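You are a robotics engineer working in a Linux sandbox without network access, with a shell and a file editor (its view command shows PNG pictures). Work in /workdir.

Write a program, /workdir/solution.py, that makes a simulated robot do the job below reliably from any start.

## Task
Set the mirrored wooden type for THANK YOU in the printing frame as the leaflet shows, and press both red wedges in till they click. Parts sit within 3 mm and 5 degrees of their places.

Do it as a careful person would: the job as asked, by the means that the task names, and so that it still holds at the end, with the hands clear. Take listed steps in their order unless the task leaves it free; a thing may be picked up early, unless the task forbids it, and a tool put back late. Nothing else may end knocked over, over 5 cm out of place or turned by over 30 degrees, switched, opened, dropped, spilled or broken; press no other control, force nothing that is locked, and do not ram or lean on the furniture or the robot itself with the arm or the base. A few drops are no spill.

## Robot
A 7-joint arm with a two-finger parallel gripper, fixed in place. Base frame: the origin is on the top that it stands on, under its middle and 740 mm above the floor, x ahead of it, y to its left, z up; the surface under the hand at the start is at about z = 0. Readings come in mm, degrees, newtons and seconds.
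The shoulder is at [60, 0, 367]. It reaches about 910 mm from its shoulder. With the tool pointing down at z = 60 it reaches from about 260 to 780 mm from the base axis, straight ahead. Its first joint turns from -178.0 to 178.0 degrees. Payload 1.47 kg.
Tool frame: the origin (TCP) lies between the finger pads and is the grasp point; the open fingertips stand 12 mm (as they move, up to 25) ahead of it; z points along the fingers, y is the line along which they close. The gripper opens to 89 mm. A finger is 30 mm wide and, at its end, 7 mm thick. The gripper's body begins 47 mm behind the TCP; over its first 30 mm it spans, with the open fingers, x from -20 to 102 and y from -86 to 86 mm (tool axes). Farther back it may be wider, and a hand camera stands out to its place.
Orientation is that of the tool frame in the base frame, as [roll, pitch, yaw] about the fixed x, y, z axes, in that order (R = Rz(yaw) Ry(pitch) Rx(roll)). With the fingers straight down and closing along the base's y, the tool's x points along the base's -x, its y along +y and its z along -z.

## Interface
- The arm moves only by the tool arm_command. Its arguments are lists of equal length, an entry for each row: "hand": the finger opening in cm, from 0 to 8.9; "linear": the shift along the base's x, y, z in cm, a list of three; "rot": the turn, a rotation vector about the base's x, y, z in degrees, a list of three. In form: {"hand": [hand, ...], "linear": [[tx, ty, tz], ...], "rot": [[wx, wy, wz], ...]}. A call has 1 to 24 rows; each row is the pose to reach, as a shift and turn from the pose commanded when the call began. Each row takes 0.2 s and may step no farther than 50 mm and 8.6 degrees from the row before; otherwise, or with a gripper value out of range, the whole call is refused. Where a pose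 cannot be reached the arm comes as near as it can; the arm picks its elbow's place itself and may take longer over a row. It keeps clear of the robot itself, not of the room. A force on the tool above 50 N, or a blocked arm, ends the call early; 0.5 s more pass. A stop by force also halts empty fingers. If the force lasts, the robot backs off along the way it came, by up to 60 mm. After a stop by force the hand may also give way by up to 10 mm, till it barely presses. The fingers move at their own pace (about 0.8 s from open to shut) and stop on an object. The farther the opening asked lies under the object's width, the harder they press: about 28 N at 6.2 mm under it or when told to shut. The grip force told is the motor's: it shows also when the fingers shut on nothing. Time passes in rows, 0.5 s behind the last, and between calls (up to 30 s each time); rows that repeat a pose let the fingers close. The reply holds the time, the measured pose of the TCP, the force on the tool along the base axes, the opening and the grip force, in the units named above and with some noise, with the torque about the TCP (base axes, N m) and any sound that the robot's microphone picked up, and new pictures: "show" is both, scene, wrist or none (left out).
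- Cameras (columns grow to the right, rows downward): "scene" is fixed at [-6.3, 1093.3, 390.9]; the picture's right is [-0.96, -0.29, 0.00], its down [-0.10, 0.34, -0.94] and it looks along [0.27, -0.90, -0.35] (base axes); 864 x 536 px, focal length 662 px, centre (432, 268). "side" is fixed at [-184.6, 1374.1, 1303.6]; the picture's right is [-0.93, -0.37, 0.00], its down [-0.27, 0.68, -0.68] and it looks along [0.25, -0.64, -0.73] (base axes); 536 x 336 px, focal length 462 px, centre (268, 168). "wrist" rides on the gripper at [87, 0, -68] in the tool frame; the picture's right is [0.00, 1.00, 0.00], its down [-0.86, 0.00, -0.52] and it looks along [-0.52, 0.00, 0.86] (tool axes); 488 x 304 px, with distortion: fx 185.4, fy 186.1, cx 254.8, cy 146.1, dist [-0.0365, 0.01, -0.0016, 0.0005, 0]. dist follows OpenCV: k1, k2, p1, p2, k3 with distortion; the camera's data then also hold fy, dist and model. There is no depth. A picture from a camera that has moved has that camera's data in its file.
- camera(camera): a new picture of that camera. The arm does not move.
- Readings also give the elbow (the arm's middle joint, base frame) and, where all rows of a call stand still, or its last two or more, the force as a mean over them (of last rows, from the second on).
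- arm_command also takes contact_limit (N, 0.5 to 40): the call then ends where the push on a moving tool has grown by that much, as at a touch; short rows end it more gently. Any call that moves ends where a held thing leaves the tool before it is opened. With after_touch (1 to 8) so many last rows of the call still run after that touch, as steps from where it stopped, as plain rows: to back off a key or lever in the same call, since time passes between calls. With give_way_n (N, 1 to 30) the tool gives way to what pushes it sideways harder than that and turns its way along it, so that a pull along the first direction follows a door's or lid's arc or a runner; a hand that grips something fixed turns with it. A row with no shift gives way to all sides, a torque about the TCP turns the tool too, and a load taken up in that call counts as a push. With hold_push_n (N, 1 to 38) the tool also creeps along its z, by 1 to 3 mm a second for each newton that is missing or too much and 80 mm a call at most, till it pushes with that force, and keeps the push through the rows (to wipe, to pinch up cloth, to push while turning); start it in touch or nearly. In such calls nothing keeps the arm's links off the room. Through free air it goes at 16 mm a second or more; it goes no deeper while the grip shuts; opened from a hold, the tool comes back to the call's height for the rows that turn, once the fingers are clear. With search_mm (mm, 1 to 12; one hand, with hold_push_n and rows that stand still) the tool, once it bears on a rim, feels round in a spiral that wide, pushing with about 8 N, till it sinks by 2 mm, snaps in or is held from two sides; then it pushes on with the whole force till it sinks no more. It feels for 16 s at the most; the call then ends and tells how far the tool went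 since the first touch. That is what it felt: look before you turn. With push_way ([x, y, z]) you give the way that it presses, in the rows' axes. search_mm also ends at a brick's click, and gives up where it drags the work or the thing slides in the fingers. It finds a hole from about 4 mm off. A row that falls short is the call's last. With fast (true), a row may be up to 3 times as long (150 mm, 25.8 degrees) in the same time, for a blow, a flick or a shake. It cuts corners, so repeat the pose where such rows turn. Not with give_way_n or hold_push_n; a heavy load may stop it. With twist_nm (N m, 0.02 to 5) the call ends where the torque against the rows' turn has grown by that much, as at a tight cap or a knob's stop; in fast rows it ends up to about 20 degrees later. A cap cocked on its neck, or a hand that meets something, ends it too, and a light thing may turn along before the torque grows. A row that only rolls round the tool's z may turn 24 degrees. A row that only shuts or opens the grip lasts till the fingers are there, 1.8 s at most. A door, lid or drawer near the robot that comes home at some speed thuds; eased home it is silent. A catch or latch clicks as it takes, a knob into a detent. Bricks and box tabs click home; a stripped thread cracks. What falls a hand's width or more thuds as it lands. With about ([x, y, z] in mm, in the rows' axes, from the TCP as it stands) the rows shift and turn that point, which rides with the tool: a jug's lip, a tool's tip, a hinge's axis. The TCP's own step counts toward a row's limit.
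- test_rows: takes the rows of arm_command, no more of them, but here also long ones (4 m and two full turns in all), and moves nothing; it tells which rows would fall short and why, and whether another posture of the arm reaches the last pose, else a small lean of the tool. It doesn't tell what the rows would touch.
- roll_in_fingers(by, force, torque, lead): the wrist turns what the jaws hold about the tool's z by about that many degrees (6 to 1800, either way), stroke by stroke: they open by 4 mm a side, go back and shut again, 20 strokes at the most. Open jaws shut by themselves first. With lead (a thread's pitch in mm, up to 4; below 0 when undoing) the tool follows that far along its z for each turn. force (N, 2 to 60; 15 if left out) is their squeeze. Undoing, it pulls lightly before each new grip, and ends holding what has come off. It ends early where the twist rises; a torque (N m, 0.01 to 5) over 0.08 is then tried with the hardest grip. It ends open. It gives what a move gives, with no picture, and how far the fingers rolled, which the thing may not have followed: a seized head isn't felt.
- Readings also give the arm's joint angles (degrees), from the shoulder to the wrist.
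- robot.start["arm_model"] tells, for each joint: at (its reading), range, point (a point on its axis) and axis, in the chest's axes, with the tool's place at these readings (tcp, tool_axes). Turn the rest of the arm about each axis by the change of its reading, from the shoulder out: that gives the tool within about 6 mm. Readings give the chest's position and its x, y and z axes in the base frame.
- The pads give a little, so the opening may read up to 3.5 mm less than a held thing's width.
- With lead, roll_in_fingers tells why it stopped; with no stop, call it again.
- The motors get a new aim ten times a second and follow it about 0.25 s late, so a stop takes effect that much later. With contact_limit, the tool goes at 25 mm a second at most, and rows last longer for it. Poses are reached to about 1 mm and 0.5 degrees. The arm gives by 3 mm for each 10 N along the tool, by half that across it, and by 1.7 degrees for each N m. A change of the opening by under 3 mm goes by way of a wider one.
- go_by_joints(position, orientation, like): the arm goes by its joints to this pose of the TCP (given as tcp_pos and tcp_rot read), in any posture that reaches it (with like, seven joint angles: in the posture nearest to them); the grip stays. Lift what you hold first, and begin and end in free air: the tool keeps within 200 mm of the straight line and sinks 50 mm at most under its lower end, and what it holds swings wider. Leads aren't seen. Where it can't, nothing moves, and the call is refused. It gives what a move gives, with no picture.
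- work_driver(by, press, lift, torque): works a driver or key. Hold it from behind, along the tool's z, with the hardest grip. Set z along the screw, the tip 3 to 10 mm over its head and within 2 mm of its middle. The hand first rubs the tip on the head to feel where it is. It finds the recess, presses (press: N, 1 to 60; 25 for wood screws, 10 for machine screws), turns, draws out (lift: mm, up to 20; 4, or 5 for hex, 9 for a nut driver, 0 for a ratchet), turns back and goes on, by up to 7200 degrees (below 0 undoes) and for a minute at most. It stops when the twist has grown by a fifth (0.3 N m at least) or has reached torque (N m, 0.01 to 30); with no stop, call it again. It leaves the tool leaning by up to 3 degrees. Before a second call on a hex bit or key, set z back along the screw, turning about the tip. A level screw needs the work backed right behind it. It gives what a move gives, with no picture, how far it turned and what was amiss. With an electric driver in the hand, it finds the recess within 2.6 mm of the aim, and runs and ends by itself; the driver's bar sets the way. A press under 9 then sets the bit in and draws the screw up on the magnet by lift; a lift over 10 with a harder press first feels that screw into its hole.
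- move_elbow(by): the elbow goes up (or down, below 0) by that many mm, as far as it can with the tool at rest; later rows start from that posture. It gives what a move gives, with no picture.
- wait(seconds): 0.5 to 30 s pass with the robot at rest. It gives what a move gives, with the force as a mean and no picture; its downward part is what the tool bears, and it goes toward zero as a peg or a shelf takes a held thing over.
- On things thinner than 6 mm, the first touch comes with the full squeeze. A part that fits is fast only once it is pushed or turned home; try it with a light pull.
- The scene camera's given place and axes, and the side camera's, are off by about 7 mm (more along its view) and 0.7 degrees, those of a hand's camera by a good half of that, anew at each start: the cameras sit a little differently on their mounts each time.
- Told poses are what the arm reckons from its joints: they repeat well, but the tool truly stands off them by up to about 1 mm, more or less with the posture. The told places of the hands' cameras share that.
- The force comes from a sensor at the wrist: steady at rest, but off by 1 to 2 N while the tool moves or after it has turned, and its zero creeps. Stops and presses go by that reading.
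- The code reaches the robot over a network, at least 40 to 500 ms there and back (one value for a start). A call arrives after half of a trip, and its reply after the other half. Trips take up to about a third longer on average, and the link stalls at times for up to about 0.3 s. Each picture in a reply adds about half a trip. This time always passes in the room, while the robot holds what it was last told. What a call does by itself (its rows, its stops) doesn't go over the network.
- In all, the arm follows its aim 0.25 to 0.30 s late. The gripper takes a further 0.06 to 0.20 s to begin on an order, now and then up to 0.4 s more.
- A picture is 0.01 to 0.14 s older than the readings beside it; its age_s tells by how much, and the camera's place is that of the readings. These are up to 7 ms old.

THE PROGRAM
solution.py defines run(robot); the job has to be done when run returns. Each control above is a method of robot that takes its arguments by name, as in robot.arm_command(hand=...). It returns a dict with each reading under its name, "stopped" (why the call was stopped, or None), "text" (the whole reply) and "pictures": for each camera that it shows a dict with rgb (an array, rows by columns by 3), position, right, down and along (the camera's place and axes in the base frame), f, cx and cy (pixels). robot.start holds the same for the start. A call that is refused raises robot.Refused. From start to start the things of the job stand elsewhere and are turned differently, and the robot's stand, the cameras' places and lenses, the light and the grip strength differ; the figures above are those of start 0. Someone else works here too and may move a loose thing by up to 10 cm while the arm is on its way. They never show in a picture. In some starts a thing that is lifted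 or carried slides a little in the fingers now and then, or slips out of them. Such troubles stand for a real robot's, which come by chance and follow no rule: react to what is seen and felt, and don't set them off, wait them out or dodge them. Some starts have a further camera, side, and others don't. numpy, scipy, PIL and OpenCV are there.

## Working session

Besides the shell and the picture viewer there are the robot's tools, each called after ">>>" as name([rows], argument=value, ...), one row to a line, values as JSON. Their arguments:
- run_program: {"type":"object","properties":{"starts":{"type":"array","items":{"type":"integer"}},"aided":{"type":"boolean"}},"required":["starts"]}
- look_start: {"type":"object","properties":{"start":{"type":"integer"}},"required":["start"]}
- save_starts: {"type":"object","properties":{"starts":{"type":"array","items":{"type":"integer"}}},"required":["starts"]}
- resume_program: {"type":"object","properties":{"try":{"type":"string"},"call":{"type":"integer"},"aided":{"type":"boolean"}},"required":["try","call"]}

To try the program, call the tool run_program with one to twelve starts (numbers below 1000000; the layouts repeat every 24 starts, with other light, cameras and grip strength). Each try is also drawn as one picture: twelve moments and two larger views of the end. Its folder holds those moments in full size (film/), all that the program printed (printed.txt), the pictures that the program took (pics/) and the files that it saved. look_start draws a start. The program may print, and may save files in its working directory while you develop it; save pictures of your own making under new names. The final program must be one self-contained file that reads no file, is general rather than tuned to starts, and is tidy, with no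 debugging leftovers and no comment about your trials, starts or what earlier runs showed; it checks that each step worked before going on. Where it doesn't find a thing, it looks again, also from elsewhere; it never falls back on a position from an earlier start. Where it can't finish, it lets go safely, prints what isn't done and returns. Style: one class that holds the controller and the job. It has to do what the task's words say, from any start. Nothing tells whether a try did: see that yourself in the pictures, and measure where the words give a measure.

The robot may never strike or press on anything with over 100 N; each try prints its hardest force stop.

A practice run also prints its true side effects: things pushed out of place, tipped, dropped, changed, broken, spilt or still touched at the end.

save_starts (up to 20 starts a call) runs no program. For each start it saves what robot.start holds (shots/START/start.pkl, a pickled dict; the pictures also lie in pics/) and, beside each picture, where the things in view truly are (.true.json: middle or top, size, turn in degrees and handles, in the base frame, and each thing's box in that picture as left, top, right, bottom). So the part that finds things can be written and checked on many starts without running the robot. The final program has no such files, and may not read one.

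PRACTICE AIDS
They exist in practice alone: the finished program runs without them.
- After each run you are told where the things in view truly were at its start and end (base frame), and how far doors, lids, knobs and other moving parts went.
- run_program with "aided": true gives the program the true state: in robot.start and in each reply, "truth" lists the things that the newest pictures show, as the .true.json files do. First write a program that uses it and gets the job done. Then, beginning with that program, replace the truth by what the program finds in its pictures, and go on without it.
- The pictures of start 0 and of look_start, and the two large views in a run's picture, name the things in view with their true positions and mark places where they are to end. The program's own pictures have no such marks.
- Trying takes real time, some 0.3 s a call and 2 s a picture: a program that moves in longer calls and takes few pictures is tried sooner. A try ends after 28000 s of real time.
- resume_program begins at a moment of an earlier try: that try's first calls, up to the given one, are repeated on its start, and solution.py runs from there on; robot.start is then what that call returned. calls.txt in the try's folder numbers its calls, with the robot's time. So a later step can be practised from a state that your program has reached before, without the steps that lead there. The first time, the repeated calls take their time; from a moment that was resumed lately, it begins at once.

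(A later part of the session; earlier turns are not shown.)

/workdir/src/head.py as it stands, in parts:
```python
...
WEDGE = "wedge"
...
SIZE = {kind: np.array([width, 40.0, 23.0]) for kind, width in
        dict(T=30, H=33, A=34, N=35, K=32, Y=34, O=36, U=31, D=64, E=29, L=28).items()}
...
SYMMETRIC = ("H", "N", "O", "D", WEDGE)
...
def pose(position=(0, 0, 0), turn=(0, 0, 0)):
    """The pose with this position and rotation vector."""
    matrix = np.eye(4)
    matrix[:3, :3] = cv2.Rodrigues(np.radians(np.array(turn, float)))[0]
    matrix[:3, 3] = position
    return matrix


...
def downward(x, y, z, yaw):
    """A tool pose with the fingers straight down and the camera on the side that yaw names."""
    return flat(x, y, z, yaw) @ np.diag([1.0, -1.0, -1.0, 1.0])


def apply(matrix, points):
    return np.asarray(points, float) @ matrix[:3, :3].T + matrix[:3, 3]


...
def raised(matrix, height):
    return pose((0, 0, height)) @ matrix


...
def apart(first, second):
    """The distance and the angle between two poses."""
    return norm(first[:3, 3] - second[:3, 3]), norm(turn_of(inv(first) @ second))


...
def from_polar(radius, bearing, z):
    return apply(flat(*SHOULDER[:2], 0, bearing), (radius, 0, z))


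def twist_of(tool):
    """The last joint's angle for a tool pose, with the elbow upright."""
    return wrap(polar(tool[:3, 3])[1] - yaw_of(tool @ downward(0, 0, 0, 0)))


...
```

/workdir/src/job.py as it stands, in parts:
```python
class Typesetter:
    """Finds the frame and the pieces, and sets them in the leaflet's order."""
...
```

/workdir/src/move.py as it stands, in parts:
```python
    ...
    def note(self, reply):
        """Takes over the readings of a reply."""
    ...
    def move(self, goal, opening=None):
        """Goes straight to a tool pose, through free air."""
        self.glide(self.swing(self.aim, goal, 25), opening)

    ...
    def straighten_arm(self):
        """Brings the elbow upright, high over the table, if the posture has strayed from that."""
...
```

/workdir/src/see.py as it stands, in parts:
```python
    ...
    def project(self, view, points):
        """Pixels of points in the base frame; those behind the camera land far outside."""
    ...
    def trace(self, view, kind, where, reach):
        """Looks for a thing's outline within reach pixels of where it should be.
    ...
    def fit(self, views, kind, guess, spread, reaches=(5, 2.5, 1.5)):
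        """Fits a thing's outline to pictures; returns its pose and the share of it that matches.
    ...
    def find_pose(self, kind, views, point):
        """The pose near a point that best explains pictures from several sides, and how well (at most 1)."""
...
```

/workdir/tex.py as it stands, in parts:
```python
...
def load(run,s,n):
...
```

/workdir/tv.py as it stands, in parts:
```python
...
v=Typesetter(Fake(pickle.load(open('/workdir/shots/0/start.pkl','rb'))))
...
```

View /workdir/v/a.png

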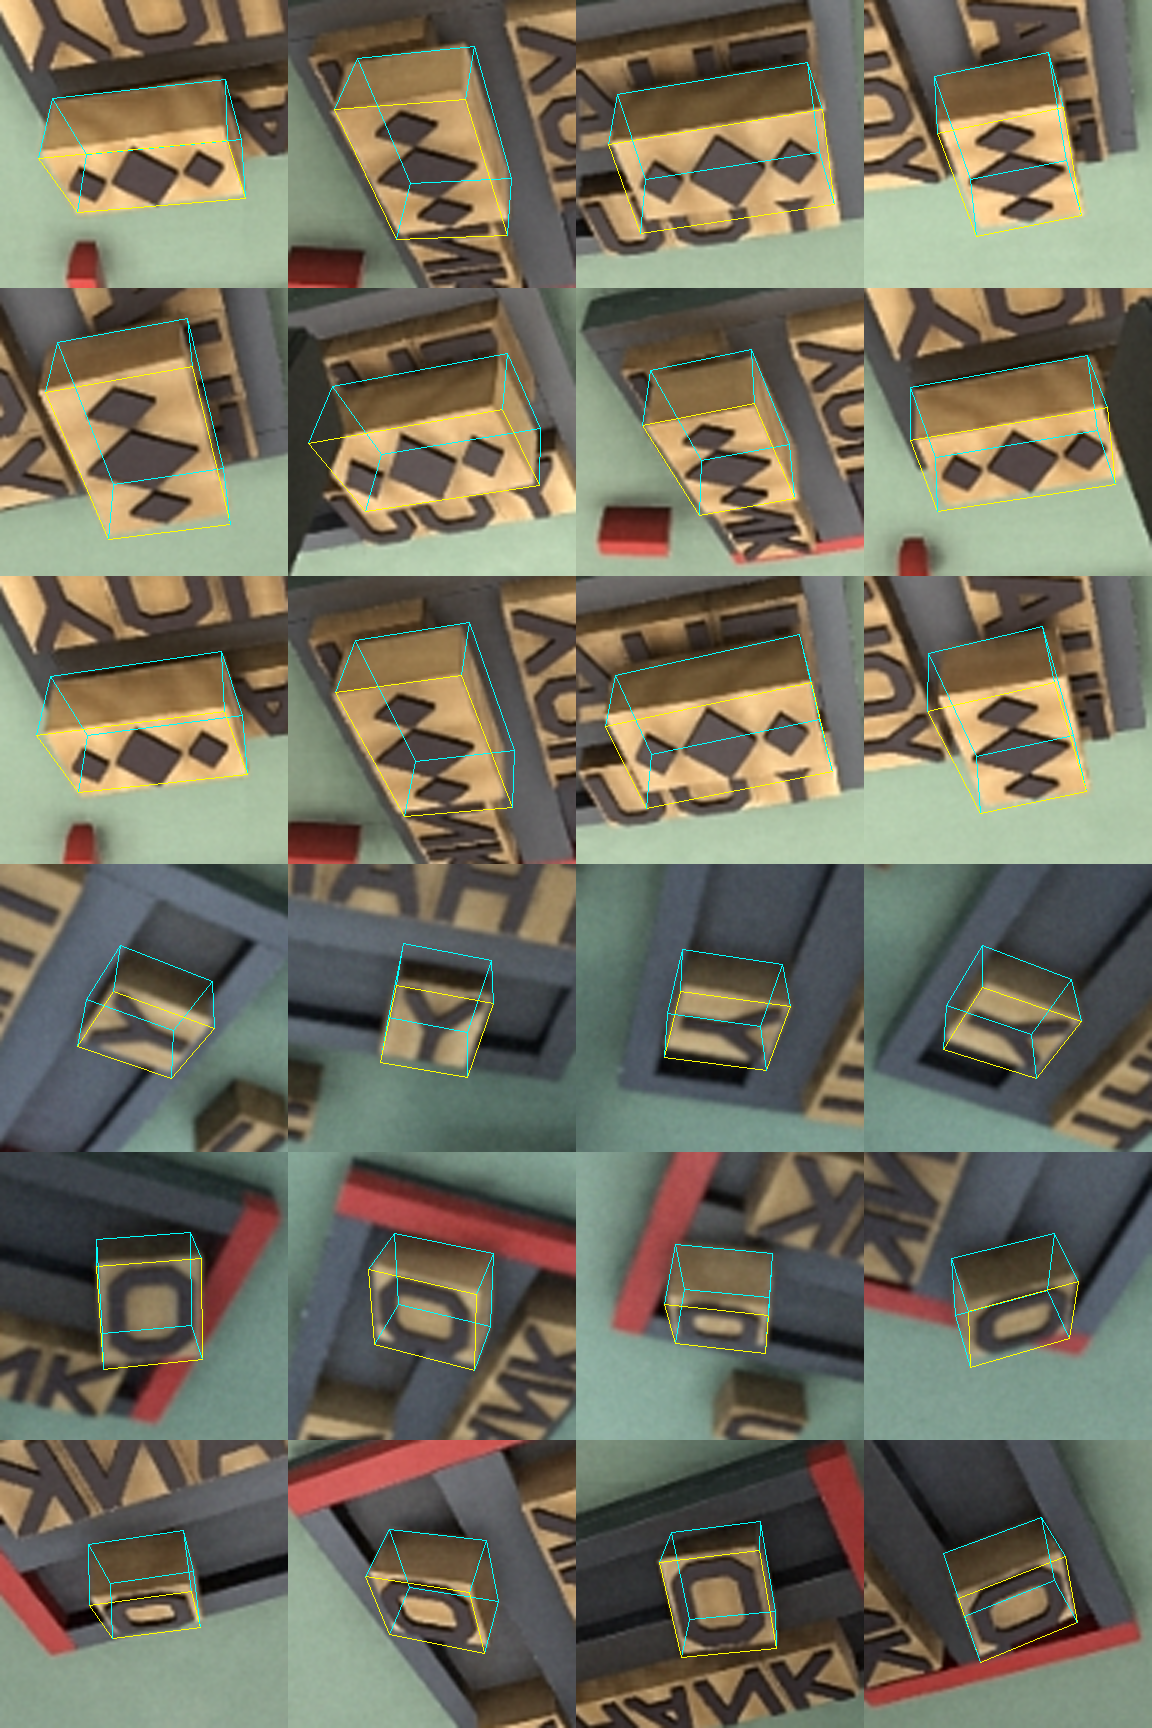

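```bash
cd /workdir && grep -A12 -B12 "Y: the piece does not sit" runs/012_start7/printed.txt | cut -c1-200; cat > t8.py <<'E'
from tex import *
def soft(ws,kind,f,s=0.5):
    r=[];n=0
    for w in ws:
        hit,c=v.trace(w,kind,f,1.5); n+=c
        r.append(((v.project(w,apply(f,hit[:,:3]))-hit[:,3:5])*hit[:,5:]).sum(1))
    r=np.concatenate(r); return np.exp(-(r/s)**2).sum()/max(n,30)
for a in sys.argv[1:]:
    p=a.split(','); kind,ws,pt=load(*map(int,p[:3]))
    if len(p)>3: kind=p[3]
    if len(p)>4: pt=np.array([float(p[4]),float(p[5]),12])
    where,q=v.find_pose(kind,ws,pt)
    mid=pose((0,0,SIZE[kind][2]/2))
    turns=[(0,ang,0) for ang in range(0,360,20)] if kind==WEDGE else Rotation.create_group('O').as_rotvec(degrees=True)
    t=time.time()
    res=[v.fit(ws,kind,where@mid@pose(turn=tt)@inv(mid),(3,3,3,8,12,8),(3,2,1.5))+(tt,) for tt in turns]
    res=sorted(((s,soft(ws,kind,f),f,tt) for f,s,tt in res),key=lambda r:-r[0])
    keep=[]
    for r in res:
        if all(r[2][:3,2]@k[2][:3,2]<0.9 or (kind not in SYMMETRIC and r[2][:3,0]@k[2][:3,0]<0.9) for k in keep): keep.append(r)
    print(a,kind,f'q{q:.2f} {time.time()-t:.1f}s',apply(keep[0][2],mid[:3,3]).round(1),' | '.join(f'{s:.2f} {so:.2f} up{f[2,:3].round(2)} t{norm(tt):.0f}' for s,so,f,tt in keep[:3]),flush=True)
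E
(OMP_NUM_THREADS=1 python3 t8.py 12,1,1 12,1,2 12,1,13 12,1,15 12,7,1 12,7,2 12,7,3 12,14,1 12,7,3,U,280,300 12,7,3,U 12,14,1,U,250,350 12,1,1,D,400,280 > /tmp/a.txt & OMP_NUM_THREADS=1 python3 t8.py 12,14,{2,3,4,5,6,7,8} 12,20,{1,2,3,4,5,6} 12,7,3,wedge,220,380 12,14,1,wedge,270,470 > /tmp/b.txt; wait); cat /tmp/a.txt /tmp/b.txt
```

```text
[349] pick Y [265.1  42.7  11.5] 25.12 tilt 0.00 0.96 open 56.00 twist -13.42 z [   0.    0. -100.] stage False
[363]   grip [-1.1 -0.1 -1.4] [-0.  -0.3  0. ] 0.90 (0, 0, 0)
[363]   frame [ 1.4 -0.1 -1.2] -0.29 0.91
[363]   seat room 2.34 aside 0
[367]   depth 6.45 [-0.2  0.2  0. ]
[370]   home [ 0.6 -0.   0.3] [-0.1 -0.1 -0.3] 
[374]   frame [-1.1  0.  -1.7] 0.13 0.99
[374]   sits Y [ 2.7 -0.2] 0.12 0.93
[382]   frame [ 0.5  1.1 -1.6] 0.04 0.99
[382]   sits Y [ 2.7 -0.6] 0.18 0.93
[389]   frame [-0.2 -2.3 -1.2] 0.13 0.97
[389]   sits Y [3.  0.4] 0.20 0.93
Y: the piece does not sit right.
[389]   stock U(130,295,0.85) 7 leads [(205, 239)]
[389] straighten [129.1, 12.0, -61.7, 163.0, 44.1, 15.3, 37.2]
[395]    -> [54.8, -18.6, 1.7, 128.7, 0.4, 70.1, 36.8]
[395] search Y [205.  239.5  12. ] 0 1 7
[398]   stock  7 leads [(-90, 284)]
[401]   stock  7 leads [(-90, 284)]
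[405]   stock O(299,437,0.81) 7 leads [(-90, 284)]
[409]   stock U(130,296,0.92) 7 leads [(-90, 284)]
[411]   stock U(131,295,0.94) 7 leads [(-90, 284)]
[411] examined Y [205.6 235.   12. ] views 48 4 -> [211.6 237.   20. ] up [ 5.  -0.9 99.9] yaw -88.64 q 0.52 2
[421]   stock  8 leads [(-90, 284)]
[421] pick Y [211.6 237.   20. ] -88.64 tilt 2.89 0.52 open 60.00 twist 56.16 z [  0.1  -5.  -99.9] stage [0. 0. 1.]
12,1,1 D q0.21 2.1s [475.2 265.7  43.1] 0.72 0.60 up[-0.  0.  1.] t180 | 0.45 0.31 up[ 0.02  0.04 -1.  ] t180 | 0.35 0.16 up[-0.01  0.85 -0.53] t90
12,1,2 D q0.12 2.3s [475.2 265.3  43.1] 0.72 0.60 up[0. 0. 1.] t180 | 0.44 0.26 up[ 0.01 -0.05 -1.  ] t180 | 0.22 0.12 up[-0.03  0.98  0.2 ] t90
12,1,13 D q0.06 2.3s [474.9 265.5  43.1] 0.72 0.60 up[ 0. -0.  1.] t180 | 0.42 0.27 up[-0.   -0.06 -1.  ] t180 | 0.25 0.13 up[ 0.01 -0.97  0.24] t90
12,1,15 D q0.16 2.2s [475.1 265.5  43.1] 0.71 0.59 up[-0.  0.  1.] t180 | 0.45 0.27 up[ 0.01  0.04 -1.  ] t180 | 0.25 0.12 up[ 0.01 -0.88  0.48] t90
12,7,1 H q0.60 2.1s [403.5 230.8  16.5] 0.72 0.47 up[-1.    0.    0.01] t180 | 0.65 0.34 up[ 1.   -0.01  0.06] t180 | 0.42 0.25 up[-0.33  0.   -0.94] t90
12,7,2 Y q0.52 2.8s [212.3 237.4  19.3] 0.70 0.45 up[0.03 0.   1.  ] t0 | 0.68 0.43 up[ 0.05 -0.02 -1.  ] t180 | 0.68 0.43 up[-0.05  0.02 -1.  ] t180
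12,7,3 O q0.51 2.3s [222.6 348.9  26.3] 0.68 0.44 up[-0.11 -0.32  0.94] t180 | 0.46 0.28 up[ 0.09 -0.33 -0.94] t180 | 0.28 0.17 up[-0.26  0.95 -0.18] t120
12,14,1 O q0.47 2.6s [237.4 430.2  24.4] 0.71 0.53 up[-0.01  0.32  0.95] t180 | 0.50 0.32 up[ 0.06  0.32 -0.95] t180 | 0.29 0.21 up[-0.92 -0.31 -0.23] t90
12,7,3,U,280,300 U q0.45 2.3s [226.9 349.9  27.8] 0.47 0.24 up[ 0.33  0.1  -0.94] t90 | 0.47 0.24 up[-0.33 -0.1  -0.94] t90 | 0.43 0.24 up[-0.08 -0.33  0.94] t180
12,7,3,U U q0.46 2.3s [227.4 349.8  27.2] 0.45 0.19 up[ 0.28  0.19 -0.94] t90 | 0.45 0.19 up[-0.28 -0.19 -0.94] t90 | 0.40 0.23 up[-0.09 -0.32  0.94] t180
12,14,1,U,250,350 U q0.22 2.0s [239.6 420.2  26.8] 0.28 0.15 up[ 0.31  0.42 -0.85] t180 | 0.28 0.15 up[-0.31 -0.42 -0.85] t0 | 0.28 0.12 up[-0.82  0.44  0.37] t120
12,1,1,D,400,280 D q-0.01 2.7s [466.3 260.8  42.8] 0.21 0.11 up[-0.66  0.73 -0.18] t90 | 0.20 0.08 up[-0.1  -0.72 -0.69] t180 | 0.17 0.10 up[ 0.83 -0.02  0.55] t120
12,14,2 wedge q0.60 1.8s [339.1 715.8   9.9] 0.96 0.78 up[-0.01  0.    1.  ] t200 | 0.75 0.47 up[-0.45 -0.03 -0.89] t300 | 0.75 0.54 up[-1.   -0.01  0.04] t220
12,14,3 wedge q0.66 1.7s [161.3 532.3  18.8] 0.96 0.70 up[ 0.01  1.   -0.  ] t20 | 0.79 0.45 up[ 0.01  1.   -0.01] t200 | 0.72 0.48 up[-0.    1.    0.01] t120
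12,14,4 wedge q0.68 1.5s [ 76.8 538.4   9.6] 0.96 0.79 up[ 0.01 -0.    1.  ] t200 | 0.73 0.45 up[ 0.91 -0.01 -0.42] t100 | 0.66 0.45 up[-0.91 -0.   -0.41] t0
12,14,5 wedge q0.67 1.7s [146.8 508.1   7.6] 0.96 0.79 up[-1.   -0.   -0.05] t0 | 0.81 0.61 up[ 0.97 -0.   -0.26] t180 | 0.68 0.50 up[ 0.31 -0.    0.95] t220
12,14,6 wedge q0.70 1.7s [ 84.5 456.3   7.6] 0.98 0.81 up[ 1.    0.   -0.05] t40 | 0.81 0.63 up[-0.97  0.01 -0.25] t180 | 0.71 0.40 up[-0.33  0.    0.94] t120
12,14,7 wedge q0.68 1.7s [118.8 537.3   7.6] 0.97 0.79 up[-1.   -0.   -0.05] t340 | 0.85 0.64 up[ 0.96 -0.   -0.26] t160 | 0.71 0.36 up[-0.1 -0.   1. ] t280
12,14,8 wedge q0.66 1.7s [116.3 552.4   7.5] 0.94 0.72 up[ 1.    0.   -0.05] t20 | 0.83 0.66 up[-0.96  0.01 -0.27] t180 | 0.71 0.52 up[0.08 0.   1.  ] t100
12,20,1 wedge q0.43 1.6s [679.3 235.6   9.9] 0.82 0.61 up[0.01 0.   1.  ] t200 | 0.63 0.47 up[-0.5   0.01 -0.87] t0 | 0.63 0.47 up[-1.    0.01  0.01] t300
12,20,2 wedge q0.58 1.8s [575.7  93.1   7.8] 0.91 0.73 up[ 1.   -0.   -0.07] t320 | 0.86 0.63 up[-0.97 -0.   -0.25] t160 | 0.69 0.41 up[-0.39  0.    0.92] t100
12,20,3 wedge q0.56 1.5s [586.9  11.9   7.8] 0.92 0.70 up[-1.   -0.   -0.06] t320 | 0.87 0.62 up[ 0.97  0.   -0.25] t160 | 0.71 0.39 up[0.39 0.   0.92] t200
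12,20,4 wedge q0.55 2.1s [593.9  96.4   7.8] 0.93 0.76 up[-1.   -0.   -0.06] t40 | 0.90 0.55 up[ 0.98 -0.   -0.21] t240 | 0.70 0.36 up[-0.16 -0.01  0.99] t340
12,20,5 wedge q0.49 1.6s [492.4  93.7   7.8] 0.94 0.74 up[-1.   -0.   -0.06] t120 | 0.87 0.65 up[ 0.97 -0.   -0.26] t320 | 0.69 0.42 up[-0.53 -0.02  0.85] t80
12,20,6 wedge q0.65 1.6s [405.6  93.7   7.6] 0.96 0.75 up[ 1.    0.   -0.06] t300 | 0.89 0.66 up[-0.97  0.   -0.26] t140 | 0.75 0.41 up[-0.44 -0.    0.9 ] t100
12,7,3,wedge,220,380 wedge q-0.39 1.7s [276.6 375.9  20.1] 0.34 0.11 up[-0.56 -0.12  0.82] t140 | 0.34 0.18 up[-0.04 -0.01 -1.  ] t240 | 0.33 0.17 up[ 0.18 -0.01  0.98] t80
12,14,1,wedge,270,470 wedge q-0.35 1.8s [274.5 474.5  24. ] 0.35 0.29 up[-0.5  -0.01  0.86] t300 | 0.34 0.16 up[-0.78  0.   -0.63] t40 | 0.33 0.20 up[0.59 0.   0.81] t240
```

```bash
cd /workdir && cat > probe.py <<'E'


np.set_printoptions(suppress=True, precision=1, linewidth=250)
def debug(*a): pass
def run(robot):
    job = Typesetter(robot)
    def show(what): print(f"[{job.reply['t']:.1f}]", what, job.joints, job.reply['elbow'], job.tool[:3, 3], 'tw', round(twist_of(job.tool)), job.reply['text'].split('\n')[-1][:150] if 'elbow' in what else '')
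    def up():
        job.note(robot.move_elbow(by=300)); show('  elbow'); print('     ', apart(job.tool, job.aim), [l for l in job.reply['text'].split('\n') if 'elbow' in l])
    def at(r, b, z, tw, lean=0):
        try: job.move(downward(*from_polar(r, b, z), b - tw) @ pose(turn=(0, lean, 0)), 50)
        except Setback as e: print(e)
        show(f'at {r} {b} {z} tw{tw} lean{lean}')
    job.move(raised(job.aim, 50)); show('start')
    at(500, 80, 200, 0); up()
    at(500, 80, 200, 140); up()
    at(500, 80, 200, -140); up()
    at(500, 80, 110, 0); up()
    at(500, 80, 110, 0, 50); up(); at(500, 80, 110, 0); up()
    for tw in (15, 30, 50, 90, 150):
        at(500, 80, 110, tw); up(); at(500, 80, 110, tw, 50); at(500, 80, 110, tw); up()
        job.straighten_arm() if False else None
        if abs(job.joints[4]) > 60:
            at(500, 80, 300, 0)
            job.note(robot.go_by_joints(position=job.aim[:3, 3].tolist(), orientation=[180, 0, 80], like=[80, 0, 0, 120, 0, 60, 0])); job.aim = job.tool; show('by joints')
    at(300, 90, 80, 0); up(); at(300, 90, 80, 140); up(); at(300, 90, 80, -140); up()
E
cat src/head.py src/job.py src/plan.py src/move.py src/see.py probe.py > solution.py
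```

```text
(no output)
```

>>> run_program(starts=[0])

```text
start 0: the program ran to its end; ended at 113 s after 47 calls; force stops 0; side effects: none; picture: runs/013_start0/film.png
truly, at the start (base frame, mm): letter t block middle [270.0, 619.0, 12.0], turned 126.0 degrees; letter h block middle [329.0, 436.0, 12.0], turned -167.0 degrees; letter a block middle [348.0, 523.0, 12.0], turned -141.0 degrees; letter n block middle [272.0, 150.0, 12.0], turned 24.0 degrees; letter k block middle [45.0, 602.0, 12.0], turned -108.0 degrees; letter y block middle [169.0, -45.0, 12.0], turned -3.0 degrees; letter o block middle [240.0, 535.0, 12.0], turned 65.0 degrees; letter u block middle [351.0, 606.0, 12.0], turned -13.0 degrees; diamond block middle [398.0, 67.0, 12.0], turned -111.0 degrees; locking wedge middle [294.0, 76.0, 11.0], turned -39.0 degrees; locking wedge middle [66.0, 513.0, 11.0], turned -113.0 degrees; printing frame middle [195.0, 330.0, 9.0], turned -90.0 degrees; letter e block middle [198.0, 645.0, 12.0], turned -94.0 degrees; letter l block middle [200.0, 15.0, 12.0], turned -84.0 degrees
truly, at the end (base frame, mm): letter t block middle [270.0, 619.0, 12.0], turned 126.0 degrees; letter h block middle [329.0, 436.0, 12.0], turned -167.0 degrees; letter a block middle [348.0, 523.0, 12.0], turned -141.0 degrees; letter n block middle [272.0, 150.0, 12.0], turned 24.0 degrees; letter k block middle [45.0, 602.0, 12.0], turned -108.0 degrees; letter y block middle [169.0, -45.0, 12.0], turned -3.0 degrees; letter o block middle [240.0, 535.0, 12.0], turned 65.0 degrees; letter u block middle [351.0, 606.0, 12.0], turned -13.0 degrees; diamond block middle [398.0, 67.0, 12.0], turned -111.0 degrees; locking wedge middle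 [294.0, 76.0, 11.0], turned -39.0 degrees; locking wedge middle [66.0, 513.0, 11.0], turned -113.0 degrees; printing frame middle [195.0, 330.0, 9.0], turned -90.0 degrees; letter l block middle [200.0, 15.0, 12.0], turned -84.0 degrees; letter e block middle [198.0, 645.0, 12.0], turned -94.0 degrees
an0 [79.8, 26.3, 0.3, 121.9, -0.5, 31.7, 90.5] [91.0, 174.1, 606.0] [146.7 492.5 109.9] tw 90 
[77.3]   elbow [79.8, 26.3, 0.3, 121.8, -0.5, 31.7, 90.5] [91.0, 174.1, 606.0] [146.5 492.5 109.7] tw 90 chest axes: [[1.0, 0.0, 0.0], [0.0, 1.0, 0.0], [0.0, 0.0, 1.0]]
      (np.float64(0.39964656642880797), np.float64(0.08062258299304001)) ['elbow: [91.0, 174.1, 606.0]']
[80.2] at 500 80 110 tw150 lean0 [90.8, 26.8, -10.8, 121.5, 9.1, 32.6, 143.5] [66.9, 178.0, 605.2] [147.2 491.8 109.8] tw 150 
[81.4]   elbow [90.8, 26.8, -10.8, 121.5, 9.1, 32.5, 143.5] [66.9, 178.0, 605.2] [147.2 491.9 109.9] tw 150 chest axes: [[1.0, 0.0, 0.0], [0.0, 1.0, 0.0], [0.0, 0.0, 1.0]]
      (np.float64(0.41831274021104353), np.float64(0.1034230907343095)) ['elbow: [66.9, 178.0, 605.2]']
[84.1] at 500 80 110 tw150 lean50 [96.7, 66.5, -15.7, 57.1, -5.2, 103.8, 155.2] [40.0, 289.1, 438.1] [146.9 492.5 109.5] tw 150 
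[86.6] at 500 80 110 tw150 lean0 [90.2, 26.6, -10.0, 121.8, 8.2, 32.1, 144.1] [68.9, 177.9, 606.1] [146.7 492.  110.1] tw 150 
[87.8]   elbow [90.2, 26.7, -10.0, 121.7, 8.2, 32.2, 144.1] [68.9, 177.9, 606.1] [146.7 492.4 110. ] tw 150 chest axes: [[1.0, 0.0, 0.0], [0.0, 1.0, 0.0], [0.0, 0.0, 1.0]]
      (np.float64(0.14900050087432323), np.float64(0.15652474253158485)) ['elbow: [68.9, 177.9, 606.1]']
[94.3] at 300 90 80 tw0 lean0 [64.3, 8.0, 21.4, 162.5, -17.1, 10.5, 12.3] [81.9, 88.9, 650.0] [ 60.3 300.3  80.2] tw 0 
[95.6]   elbow [64.3, 8.0, 21.4, 162.5, -17.1, 10.5, 12.3] [81.9, 88.9, 650.0] [ 60.3 300.2  80.2] tw 0 chest axes: [[1.0, 0.0, 0.0], [0.0, 1.0, 0.0], [0.0, 0.0, 1.0]]
      (np.float64(0.2753179979586915), np.float64(0.16999999999999427)) ['elbow: [81.9, 88.9, 650.0]']
[100.7] at 300 90 80 tw140 lean0 [89.7, 7.3, 0.3, 163.0, 0.6, 9.5, 139.4] [60.0, 89.1, 650.9] [ 59.8 300.   80. ] tw 140 
[102.0]   elbow [89.7, 7.3, 0.3, 163.0, 0.6, 9.5, 139.4] [60.0, 90.1, 650.9] [ 59.8 299.9  79.9] tw 140 chest axes: [[1.0, 0.0, 0.0], [0.0, 1.0, 0.0], [0.0, 0.0, 1.0]]
      (np.float64(0.19899748742134296), np.float64(0.1720464908813366)) ['elbow: [60.0, 90.1, 650.9]']
[111.7] at 300 90 80 tw-140 lean0 [36.6, 11.9, 44.0, 160.7, -37.5, 13.5, -113.2] [116.1, 87.0, 646.1] [ 60.2 300.3  80.4] tw -140 
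[112.9]   elbow [36.7, 11.9, 44.0, 160.7, -37.5, 13.5, -113.1] [116.1, 87.0, 646.1] [ 60.1 300.2  80.4] tw -140 chest axes: [[1.0, 0.0, 0.0], [0.0, 1.0, 0.0], [0.0, 0.0, 1.0]]
      (np.float64(0.3034798181098678), np.float64(0.12206555106230613)) ['elbow: [116.1, 87.0, 646.1]']
```

```bash
cd /workdir && cat runs/013_start0/printed.txt | sed 's/np.float64//g' | cut -c1-230
```

```text
[2.0] start [76.4, -20.0, 6.2, 141.2, 2.1, 58.6, -98.8] [42.2, -49.1, 660.0] [104.3 356.5 302. ] tw -97 
[6.0] at 500 80 200 tw0 lean0 [71.2, 15.5, 9.1, 120.1, -3.2, 44.5, 2.1] [92.8, 123.8, 636.1] [146.9 492.6 199.9] tw 0 
[7.2]   elbow [71.2, 15.4, 9.1, 120.1, -3.2, 44.5, 2.0] [92.8, 123.8, 636.1] [146.6 492.5 199.9] tw 0 chest axes: [[1.0, 0.0, 0.0], [0.0, 1.0, 0.0], [0.0, 0.0, 1.0]]
      ((0.2592898313483242), (0.2611187650057971)) ['elbow: [92.8, 123.8, 636.1]']
[12.1] at 500 80 200 tw140 lean0 [88.6, 15.4, -9.0, 120.2, 3.6, 44.4, 137.3] [71.1, 127.9, 636.1] [147.  492.4 199.7] tw 140 
[13.4]   elbow [88.6, 15.4, -9.0, 120.2, 3.6, 44.4, 137.2] [71.1, 127.9, 636.1] [147.1 492.4 199.8] tw 140 chest axes: [[1.0, 0.0, 0.0], [0.0, 1.0, 0.0], [0.0, 0.0, 1.0]]
      ((0.24879278237591662), (0.172046490881326)) ['elbow: [71.1, 127.9, 636.1]']
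[23.1] at 500 80 200 tw-140 lean0 [53.6, 17.2, 27.6, 119.8, -11.1, 45.3, -132.0] [118.0, 120.1, 633.2] [146.5 492.8 200.1] tw -140 
[24.4]   elbow [53.6, 17.2, 27.6, 119.8, -11.1, 45.3, -131.9] [118.0, 120.1, 633.2] [146.5 492.8 200. ] tw -140 chest axes: [[1.0, 0.0, 0.0], [0.0, 1.0, 0.0], [0.0, 0.0, 1.0]]
      ((0.3595194337622152), (0.09999999999998115)) ['elbow: [118.0, 120.1, 633.2]']
[29.3] at 500 80 110 tw0 lean0 [79.8, 26.2, 0.1, 121.8, -0.3, 31.9, 0.2] [91.0, 173.8, 607.0] [147.  491.9 110.1] tw 0 
[30.5]   elbow [79.8, 26.2, 0.2, 121.8, -0.3, 31.9, 0.1] [91.0, 173.8, 607.0] [147.  491.9 110.3] tw 0 chest axes: [[1.0, 0.0, 0.0], [0.0, 1.0, 0.0], [0.0, 0.0, 1.0]]
      ((0.4609444361725607), (0.09899494308370291)) ['elbow: [91.0, 173.8, 607.0]']
[33.1] at 500 80 110 tw0 lean50 [80.5, 39.6, -0.5, 147.4, -0.1, -57.2, 0.5] [98.1, 224.1, 559.1] [146.8 493.  109.9] tw 0 
[34.3]   elbow [80.5, 39.7, -0.5, 147.4, -0.1, -57.2, 0.5] [98.1, 224.1, 559.1] [146.9 492.8 109.8] tw 0 chest axes: [[1.0, 0.0, 0.0], [0.0, 1.0, 0.0], [0.0, 0.0, 1.0]]
      ((0.2881411043942531), (0.11989382832559953)) ['elbow: [98.1, 224.1, 559.1]']
[36.8] at 500 80 110 tw0 lean0 [79.8, 26.4, 0.2, 121.5, -0.3, 32.2, 0.2] [91.2, 174.0, 606.0] [146.7 493.  110.4] tw 0 
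[38.0]   elbow [79.8, 26.4, 0.2, 121.6, -0.3, 32.1, 0.2] [91.2, 174.0, 606.0] [146.7 492.9 110.1] tw 0 chest axes: [[1.0, 0.0, 0.0], [0.0, 1.0, 0.0], [0.0, 0.0, 1.0]]
      ((0.3295690027167147), (0.12127880433847592)) ['elbow: [91.2, 174.0, 606.0]']
[39.8] at 500 80 110 tw15 lean0 [82.3, 26.3, -2.3, 121.8, 2.1, 32.0, 13.7] [85.9, 174.9, 606.1] [146.6 491.9 109.8] tw 15 
[41.0]   elbow [82.2, 26.3, -2.3, 121.8, 2.0, 32.0, 13.6] [86.0, 175.0, 607.1] [146.6 492.  109.9] tw 15 chest axes: [[1.0, 0.0, 0.0], [0.0, 1.0, 0.0], [0.0, 0.0, 1.0]]
      ((0.3001164525683282), (0.10679366767270099)) ['elbow: [86.0, 175.0, 607.1]']
[43.5] at 500 80 110 tw15 lean50 [122.7, 45.3, -33.5, 147.5, 9.7, -48.4, 32.2] [-45.2, 216.9, 542.1] [146.5 492.1 109.8] tw 15 
[46.1] at 500 80 110 tw15 lean0 [77.8, 26.4, 2.2, 121.7, -2.1, 32.0, 16.7] [95.0, 173.9, 606.0] [146.6 492.5 109.7] tw 15 
[47.3]   elbow [77.8, 26.3, 2.2, 121.7, -2.1, 32.0, 16.7] [95.1, 172.9, 606.1] [146.8 492.6 110.1] tw 15 chest axes: [[1.0, 0.0, 0.0], [0.0, 1.0, 0.0], [0.0, 0.0, 1.0]]
      ((0.2567988047925125), (0.09899494308369738)) ['elbow: [95.1, 172.9, 606.1]']
[49.0] at 500 80 110 tw30 lean0 [80.4, 26.3, -0.3, 121.7, 0.3, 32.0, 29.9] [90.1, 174.9, 605.8] [146.9 492.6 110. ] tw 30 
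[50.3]   elbow [80.3, 26.3, -0.3, 121.7, 0.2, 32.0, 29.9] [90.1, 174.9, 605.8] [146.9 492.6 109.9] tw 30 chest axes: [[1.0, 0.0, 0.0], [0.0, 1.0, 0.0], [0.0, 0.0, 1.0]]
      ((0.17796402931693392), (0.02999999999999949)) ['elbow: [90.1, 174.9, 605.8]']
[53.4] at 500 80 110 tw30 lean50 [138.8, 49.1, -39.1, 143.7, 31.4, -32.8, 36.0] [-105.0, 189.1, 527.8] [147.2 492.6 110.4] tw 30 
[56.0] at 500 80 110 tw30 lean0 [103.2, 28.7, -23.2, 121.1, 19.8, 33.9, 16.1] [38.0, 183.0, 601.1] [147.2 492.5 110.2] tw 30 
[57.5]   elbow [85.6, 26.4, -5.6, 121.8, 4.6, 32.0, 26.8] [79.0, 176.0, 605.9] [147.1 492.4 110.1] tw 30 chest axes: [[1.0, 0.0, 0.0], [0.0, 1.0, 0.0], [0.0, 0.0, 1.0]]
      ((0.17112604661420908), (0.10440306399497622)) ['elbow: [79.0, 176.0, 605.9]']
[59.3] at 500 80 110 tw50 lean0 [89.0, 26.6, -9.0, 121.8, 7.7, 32.0, 44.5] [70.9, 177.0, 606.0] [147.1 492.4 110. ] tw 50 
[60.5]   elbow [89.0, 26.6, -9.0, 121.8, 7.7, 32.0, 44.5] [70.9, 177.0, 606.0] [147.1 492.4 110. ] tw 50 chest axes: [[1.0, 0.0, 0.0], [0.0, 1.0, 0.0], [0.0, 0.0, 1.0]]
      ((0.19315687812734966), (0.07615773805832929)) ['elbow: [70.9, 177.0, 606.0]']
[63.5] at 500 80 110 tw50 lean50 [134.3, 36.2, -43.9, 129.9, -82.2, 22.4, 148.5] [-55.8, 170.9, 581.1] [146.7 492.4 110.7] tw 50 
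[66.0] at 500 80 110 tw50 lean0 [72.0, 26.6, 7.9, 121.6, -6.8, 32.2, 55.0] [107.9, 170.9, 606.0] [147.  492.1 109.6] tw 50 
[67.2]   elbow [72.1, 26.6, 7.8, 121.7, -6.9, 32.1, 55.0] [107.9, 170.9, 606.0] [147.1 492.1 109.7] tw 50 chest axes: [[1.0, 0.0, 0.0], [0.0, 1.0, 0.0], [0.0, 0.0, 1.0]]
      ((0.35698395111953374), (0.1407558651467265)) ['elbow: [107.9, 170.9, 606.0]']
[69.6] at 500 80 110 tw90 lean0 [79.2, 26.3, 0.7, 121.7, -0.4, 31.9, 89.8] [92.0, 174.0, 606.1] [147.1 492.5 110.1] tw 90 
[70.9]   elbow [79.2, 26.3, 0.7, 121.8, -0.4, 31.9, 89.8] [92.7, 174.2, 606.0] [147.1 492.5 110.1] tw 90 chest axes: [[1.0, 0.0, 0.0], [0.0, 1.0, 0.0], [0.0, 0.0, 1.0]]
      ((0.21617049282851555), (0.32536453234956586)) ['elbow: [92.7, 174.2, 606.0]']
[73.5] at 500 80 110 tw90 lean50 [118.4, 42.1, -23.0, 108.5, -38.7, 57.3, 137.2] [-32.0, 214.0, 552.0] [146.3 492.7 110. ] tw 90 
[76.0] at 500 80 110 tw90 lean0 [79.8, 26.3, 0.3, 121.9, -0.5, 31.7, 90.5] [91.0, 174.1, 606.0] [146.7 492.5 109.9] tw 90 
[77.3]   elbow [79.8, 26.3, 0.3, 121.8, -0.5, 31.7, 90.5] [91.0, 174.1, 606.0] [146.5 492.5 109.7] tw 90 chest axes: [[1.0, 0.0, 0.0], [0.0, 1.0, 0.0], [0.0, 0.0, 1.0]]
      ((0.39964656642880797), (0.08062258299304001)) ['elbow: [91.0, 174.1, 606.0]']
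[80.2] at 500 80 110 tw150 lean0 [90.8, 26.8, -10.8, 121.5, 9.1, 32.6, 143.5] [66.9, 178.0, 605.2] [147.2 491.8 109.8] tw 150 
[81.4]   elbow [90.8, 26.8, -10.8, 121.5, 9.1, 32.5, 143.5] [66.9, 178.0, 605.2] [147.2 491.9 109.9] tw 150 chest axes: [[1.0, 0.0, 0.0], [0.0, 1.0, 0.0], [0.0, 0.0, 1.0]]
      ((0.41831274021104353), (0.1034230907343095)) ['elbow: [66.9, 178.0, 605.2]']
[84.1] at 500 80 110 tw150 lean50 [96.7, 66.5, -15.7, 57.1, -5.2, 103.8, 155.2] [40.0, 289.1, 438.1] [146.9 492.5 109.5] tw 150 
[86.6] at 500 80 110 tw150 lean0 [90.2, 26.6, -10.0, 121.8, 8.2, 32.1, 144.1] [68.9, 177.9, 606.1] [146.7 492.  110.1] tw 150 
[87.8]   elbow [90.2, 26.7, -10.0, 121.7, 8.2, 32.2, 144.1] [68.9, 177.9, 606.1] [146.7 492.4 110. ] tw 150 chest axes: [[1.0, 0.0, 0.0], [0.0, 1.0, 0.0], [0.0, 0.0, 1.0]]
      ((0.14900050087432323), (0.15652474253158485)) ['elbow: [68.9, 177.9, 606.1]']
[94.3] at 300 90 80 tw0 lean0 [64.3, 8.0, 21.4, 162.5, -17.1, 10.5, 12.3] [81.9, 88.9, 650.0] [ 60.3 300.3  80.2] tw 0 
[95.6]   elbow [64.3, 8.0, 21.4, 162.5, -17.1, 10.5, 12.3] [81.9, 88.9, 650.0] [ 60.3 300.2  80.2] tw 0 chest axes: [[1.0, 0.0, 0.0], [0.0, 1.0, 0.0], [0.0, 0.0, 1.0]]
      ((0.2753179979586915), (0.16999999999999427)) ['elbow: [81.9, 88.9, 650.0]']
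[100.7] at 300 90 80 tw140 lean0 [89.7, 7.3, 0.3, 163.0, 0.6, 9.5, 139.4] [60.0, 89.1, 650.9] [ 59.8 300.   80. ] tw 140 
[102.0]   elbow [89.7, 7.3, 0.3, 163.0, 0.6, 9.5, 139.4] [60.0, 90.1, 650.9] [ 59.8 299.9  79.9] tw 140 chest axes: [[1.0, 0.0, 0.0], [0.0, 1.0, 0.0], [0.0, 0.0, 1.0]]
      ((0.19899748742134296), (0.1720464908813366)) ['elbow: [60.0, 90.1, 650.9]']
[111.7] at 300 90 80 tw-140 lean0 [36.6, 11.9, 44.0, 160.7, -37.5, 13.5, -113.2] [116.1, 87.0, 646.1] [ 60.2 300.3  80.4] tw -140 
[112.9]   elbow [36.7, 11.9, 44.0, 160.7, -37.5, 13.5, -113.1] [116.1, 87.0, 646.1] [ 60.1 300.2  80.4] tw -140 chest axes: [[1.0, 0.0, 0.0], [0.0, 1.0, 0.0], [0.0, 0.0, 1.0]]
      ((0.3034798181098678), (0.12206555106230613)) ['elbow: [116.1, 87.0, 646.1]']
```

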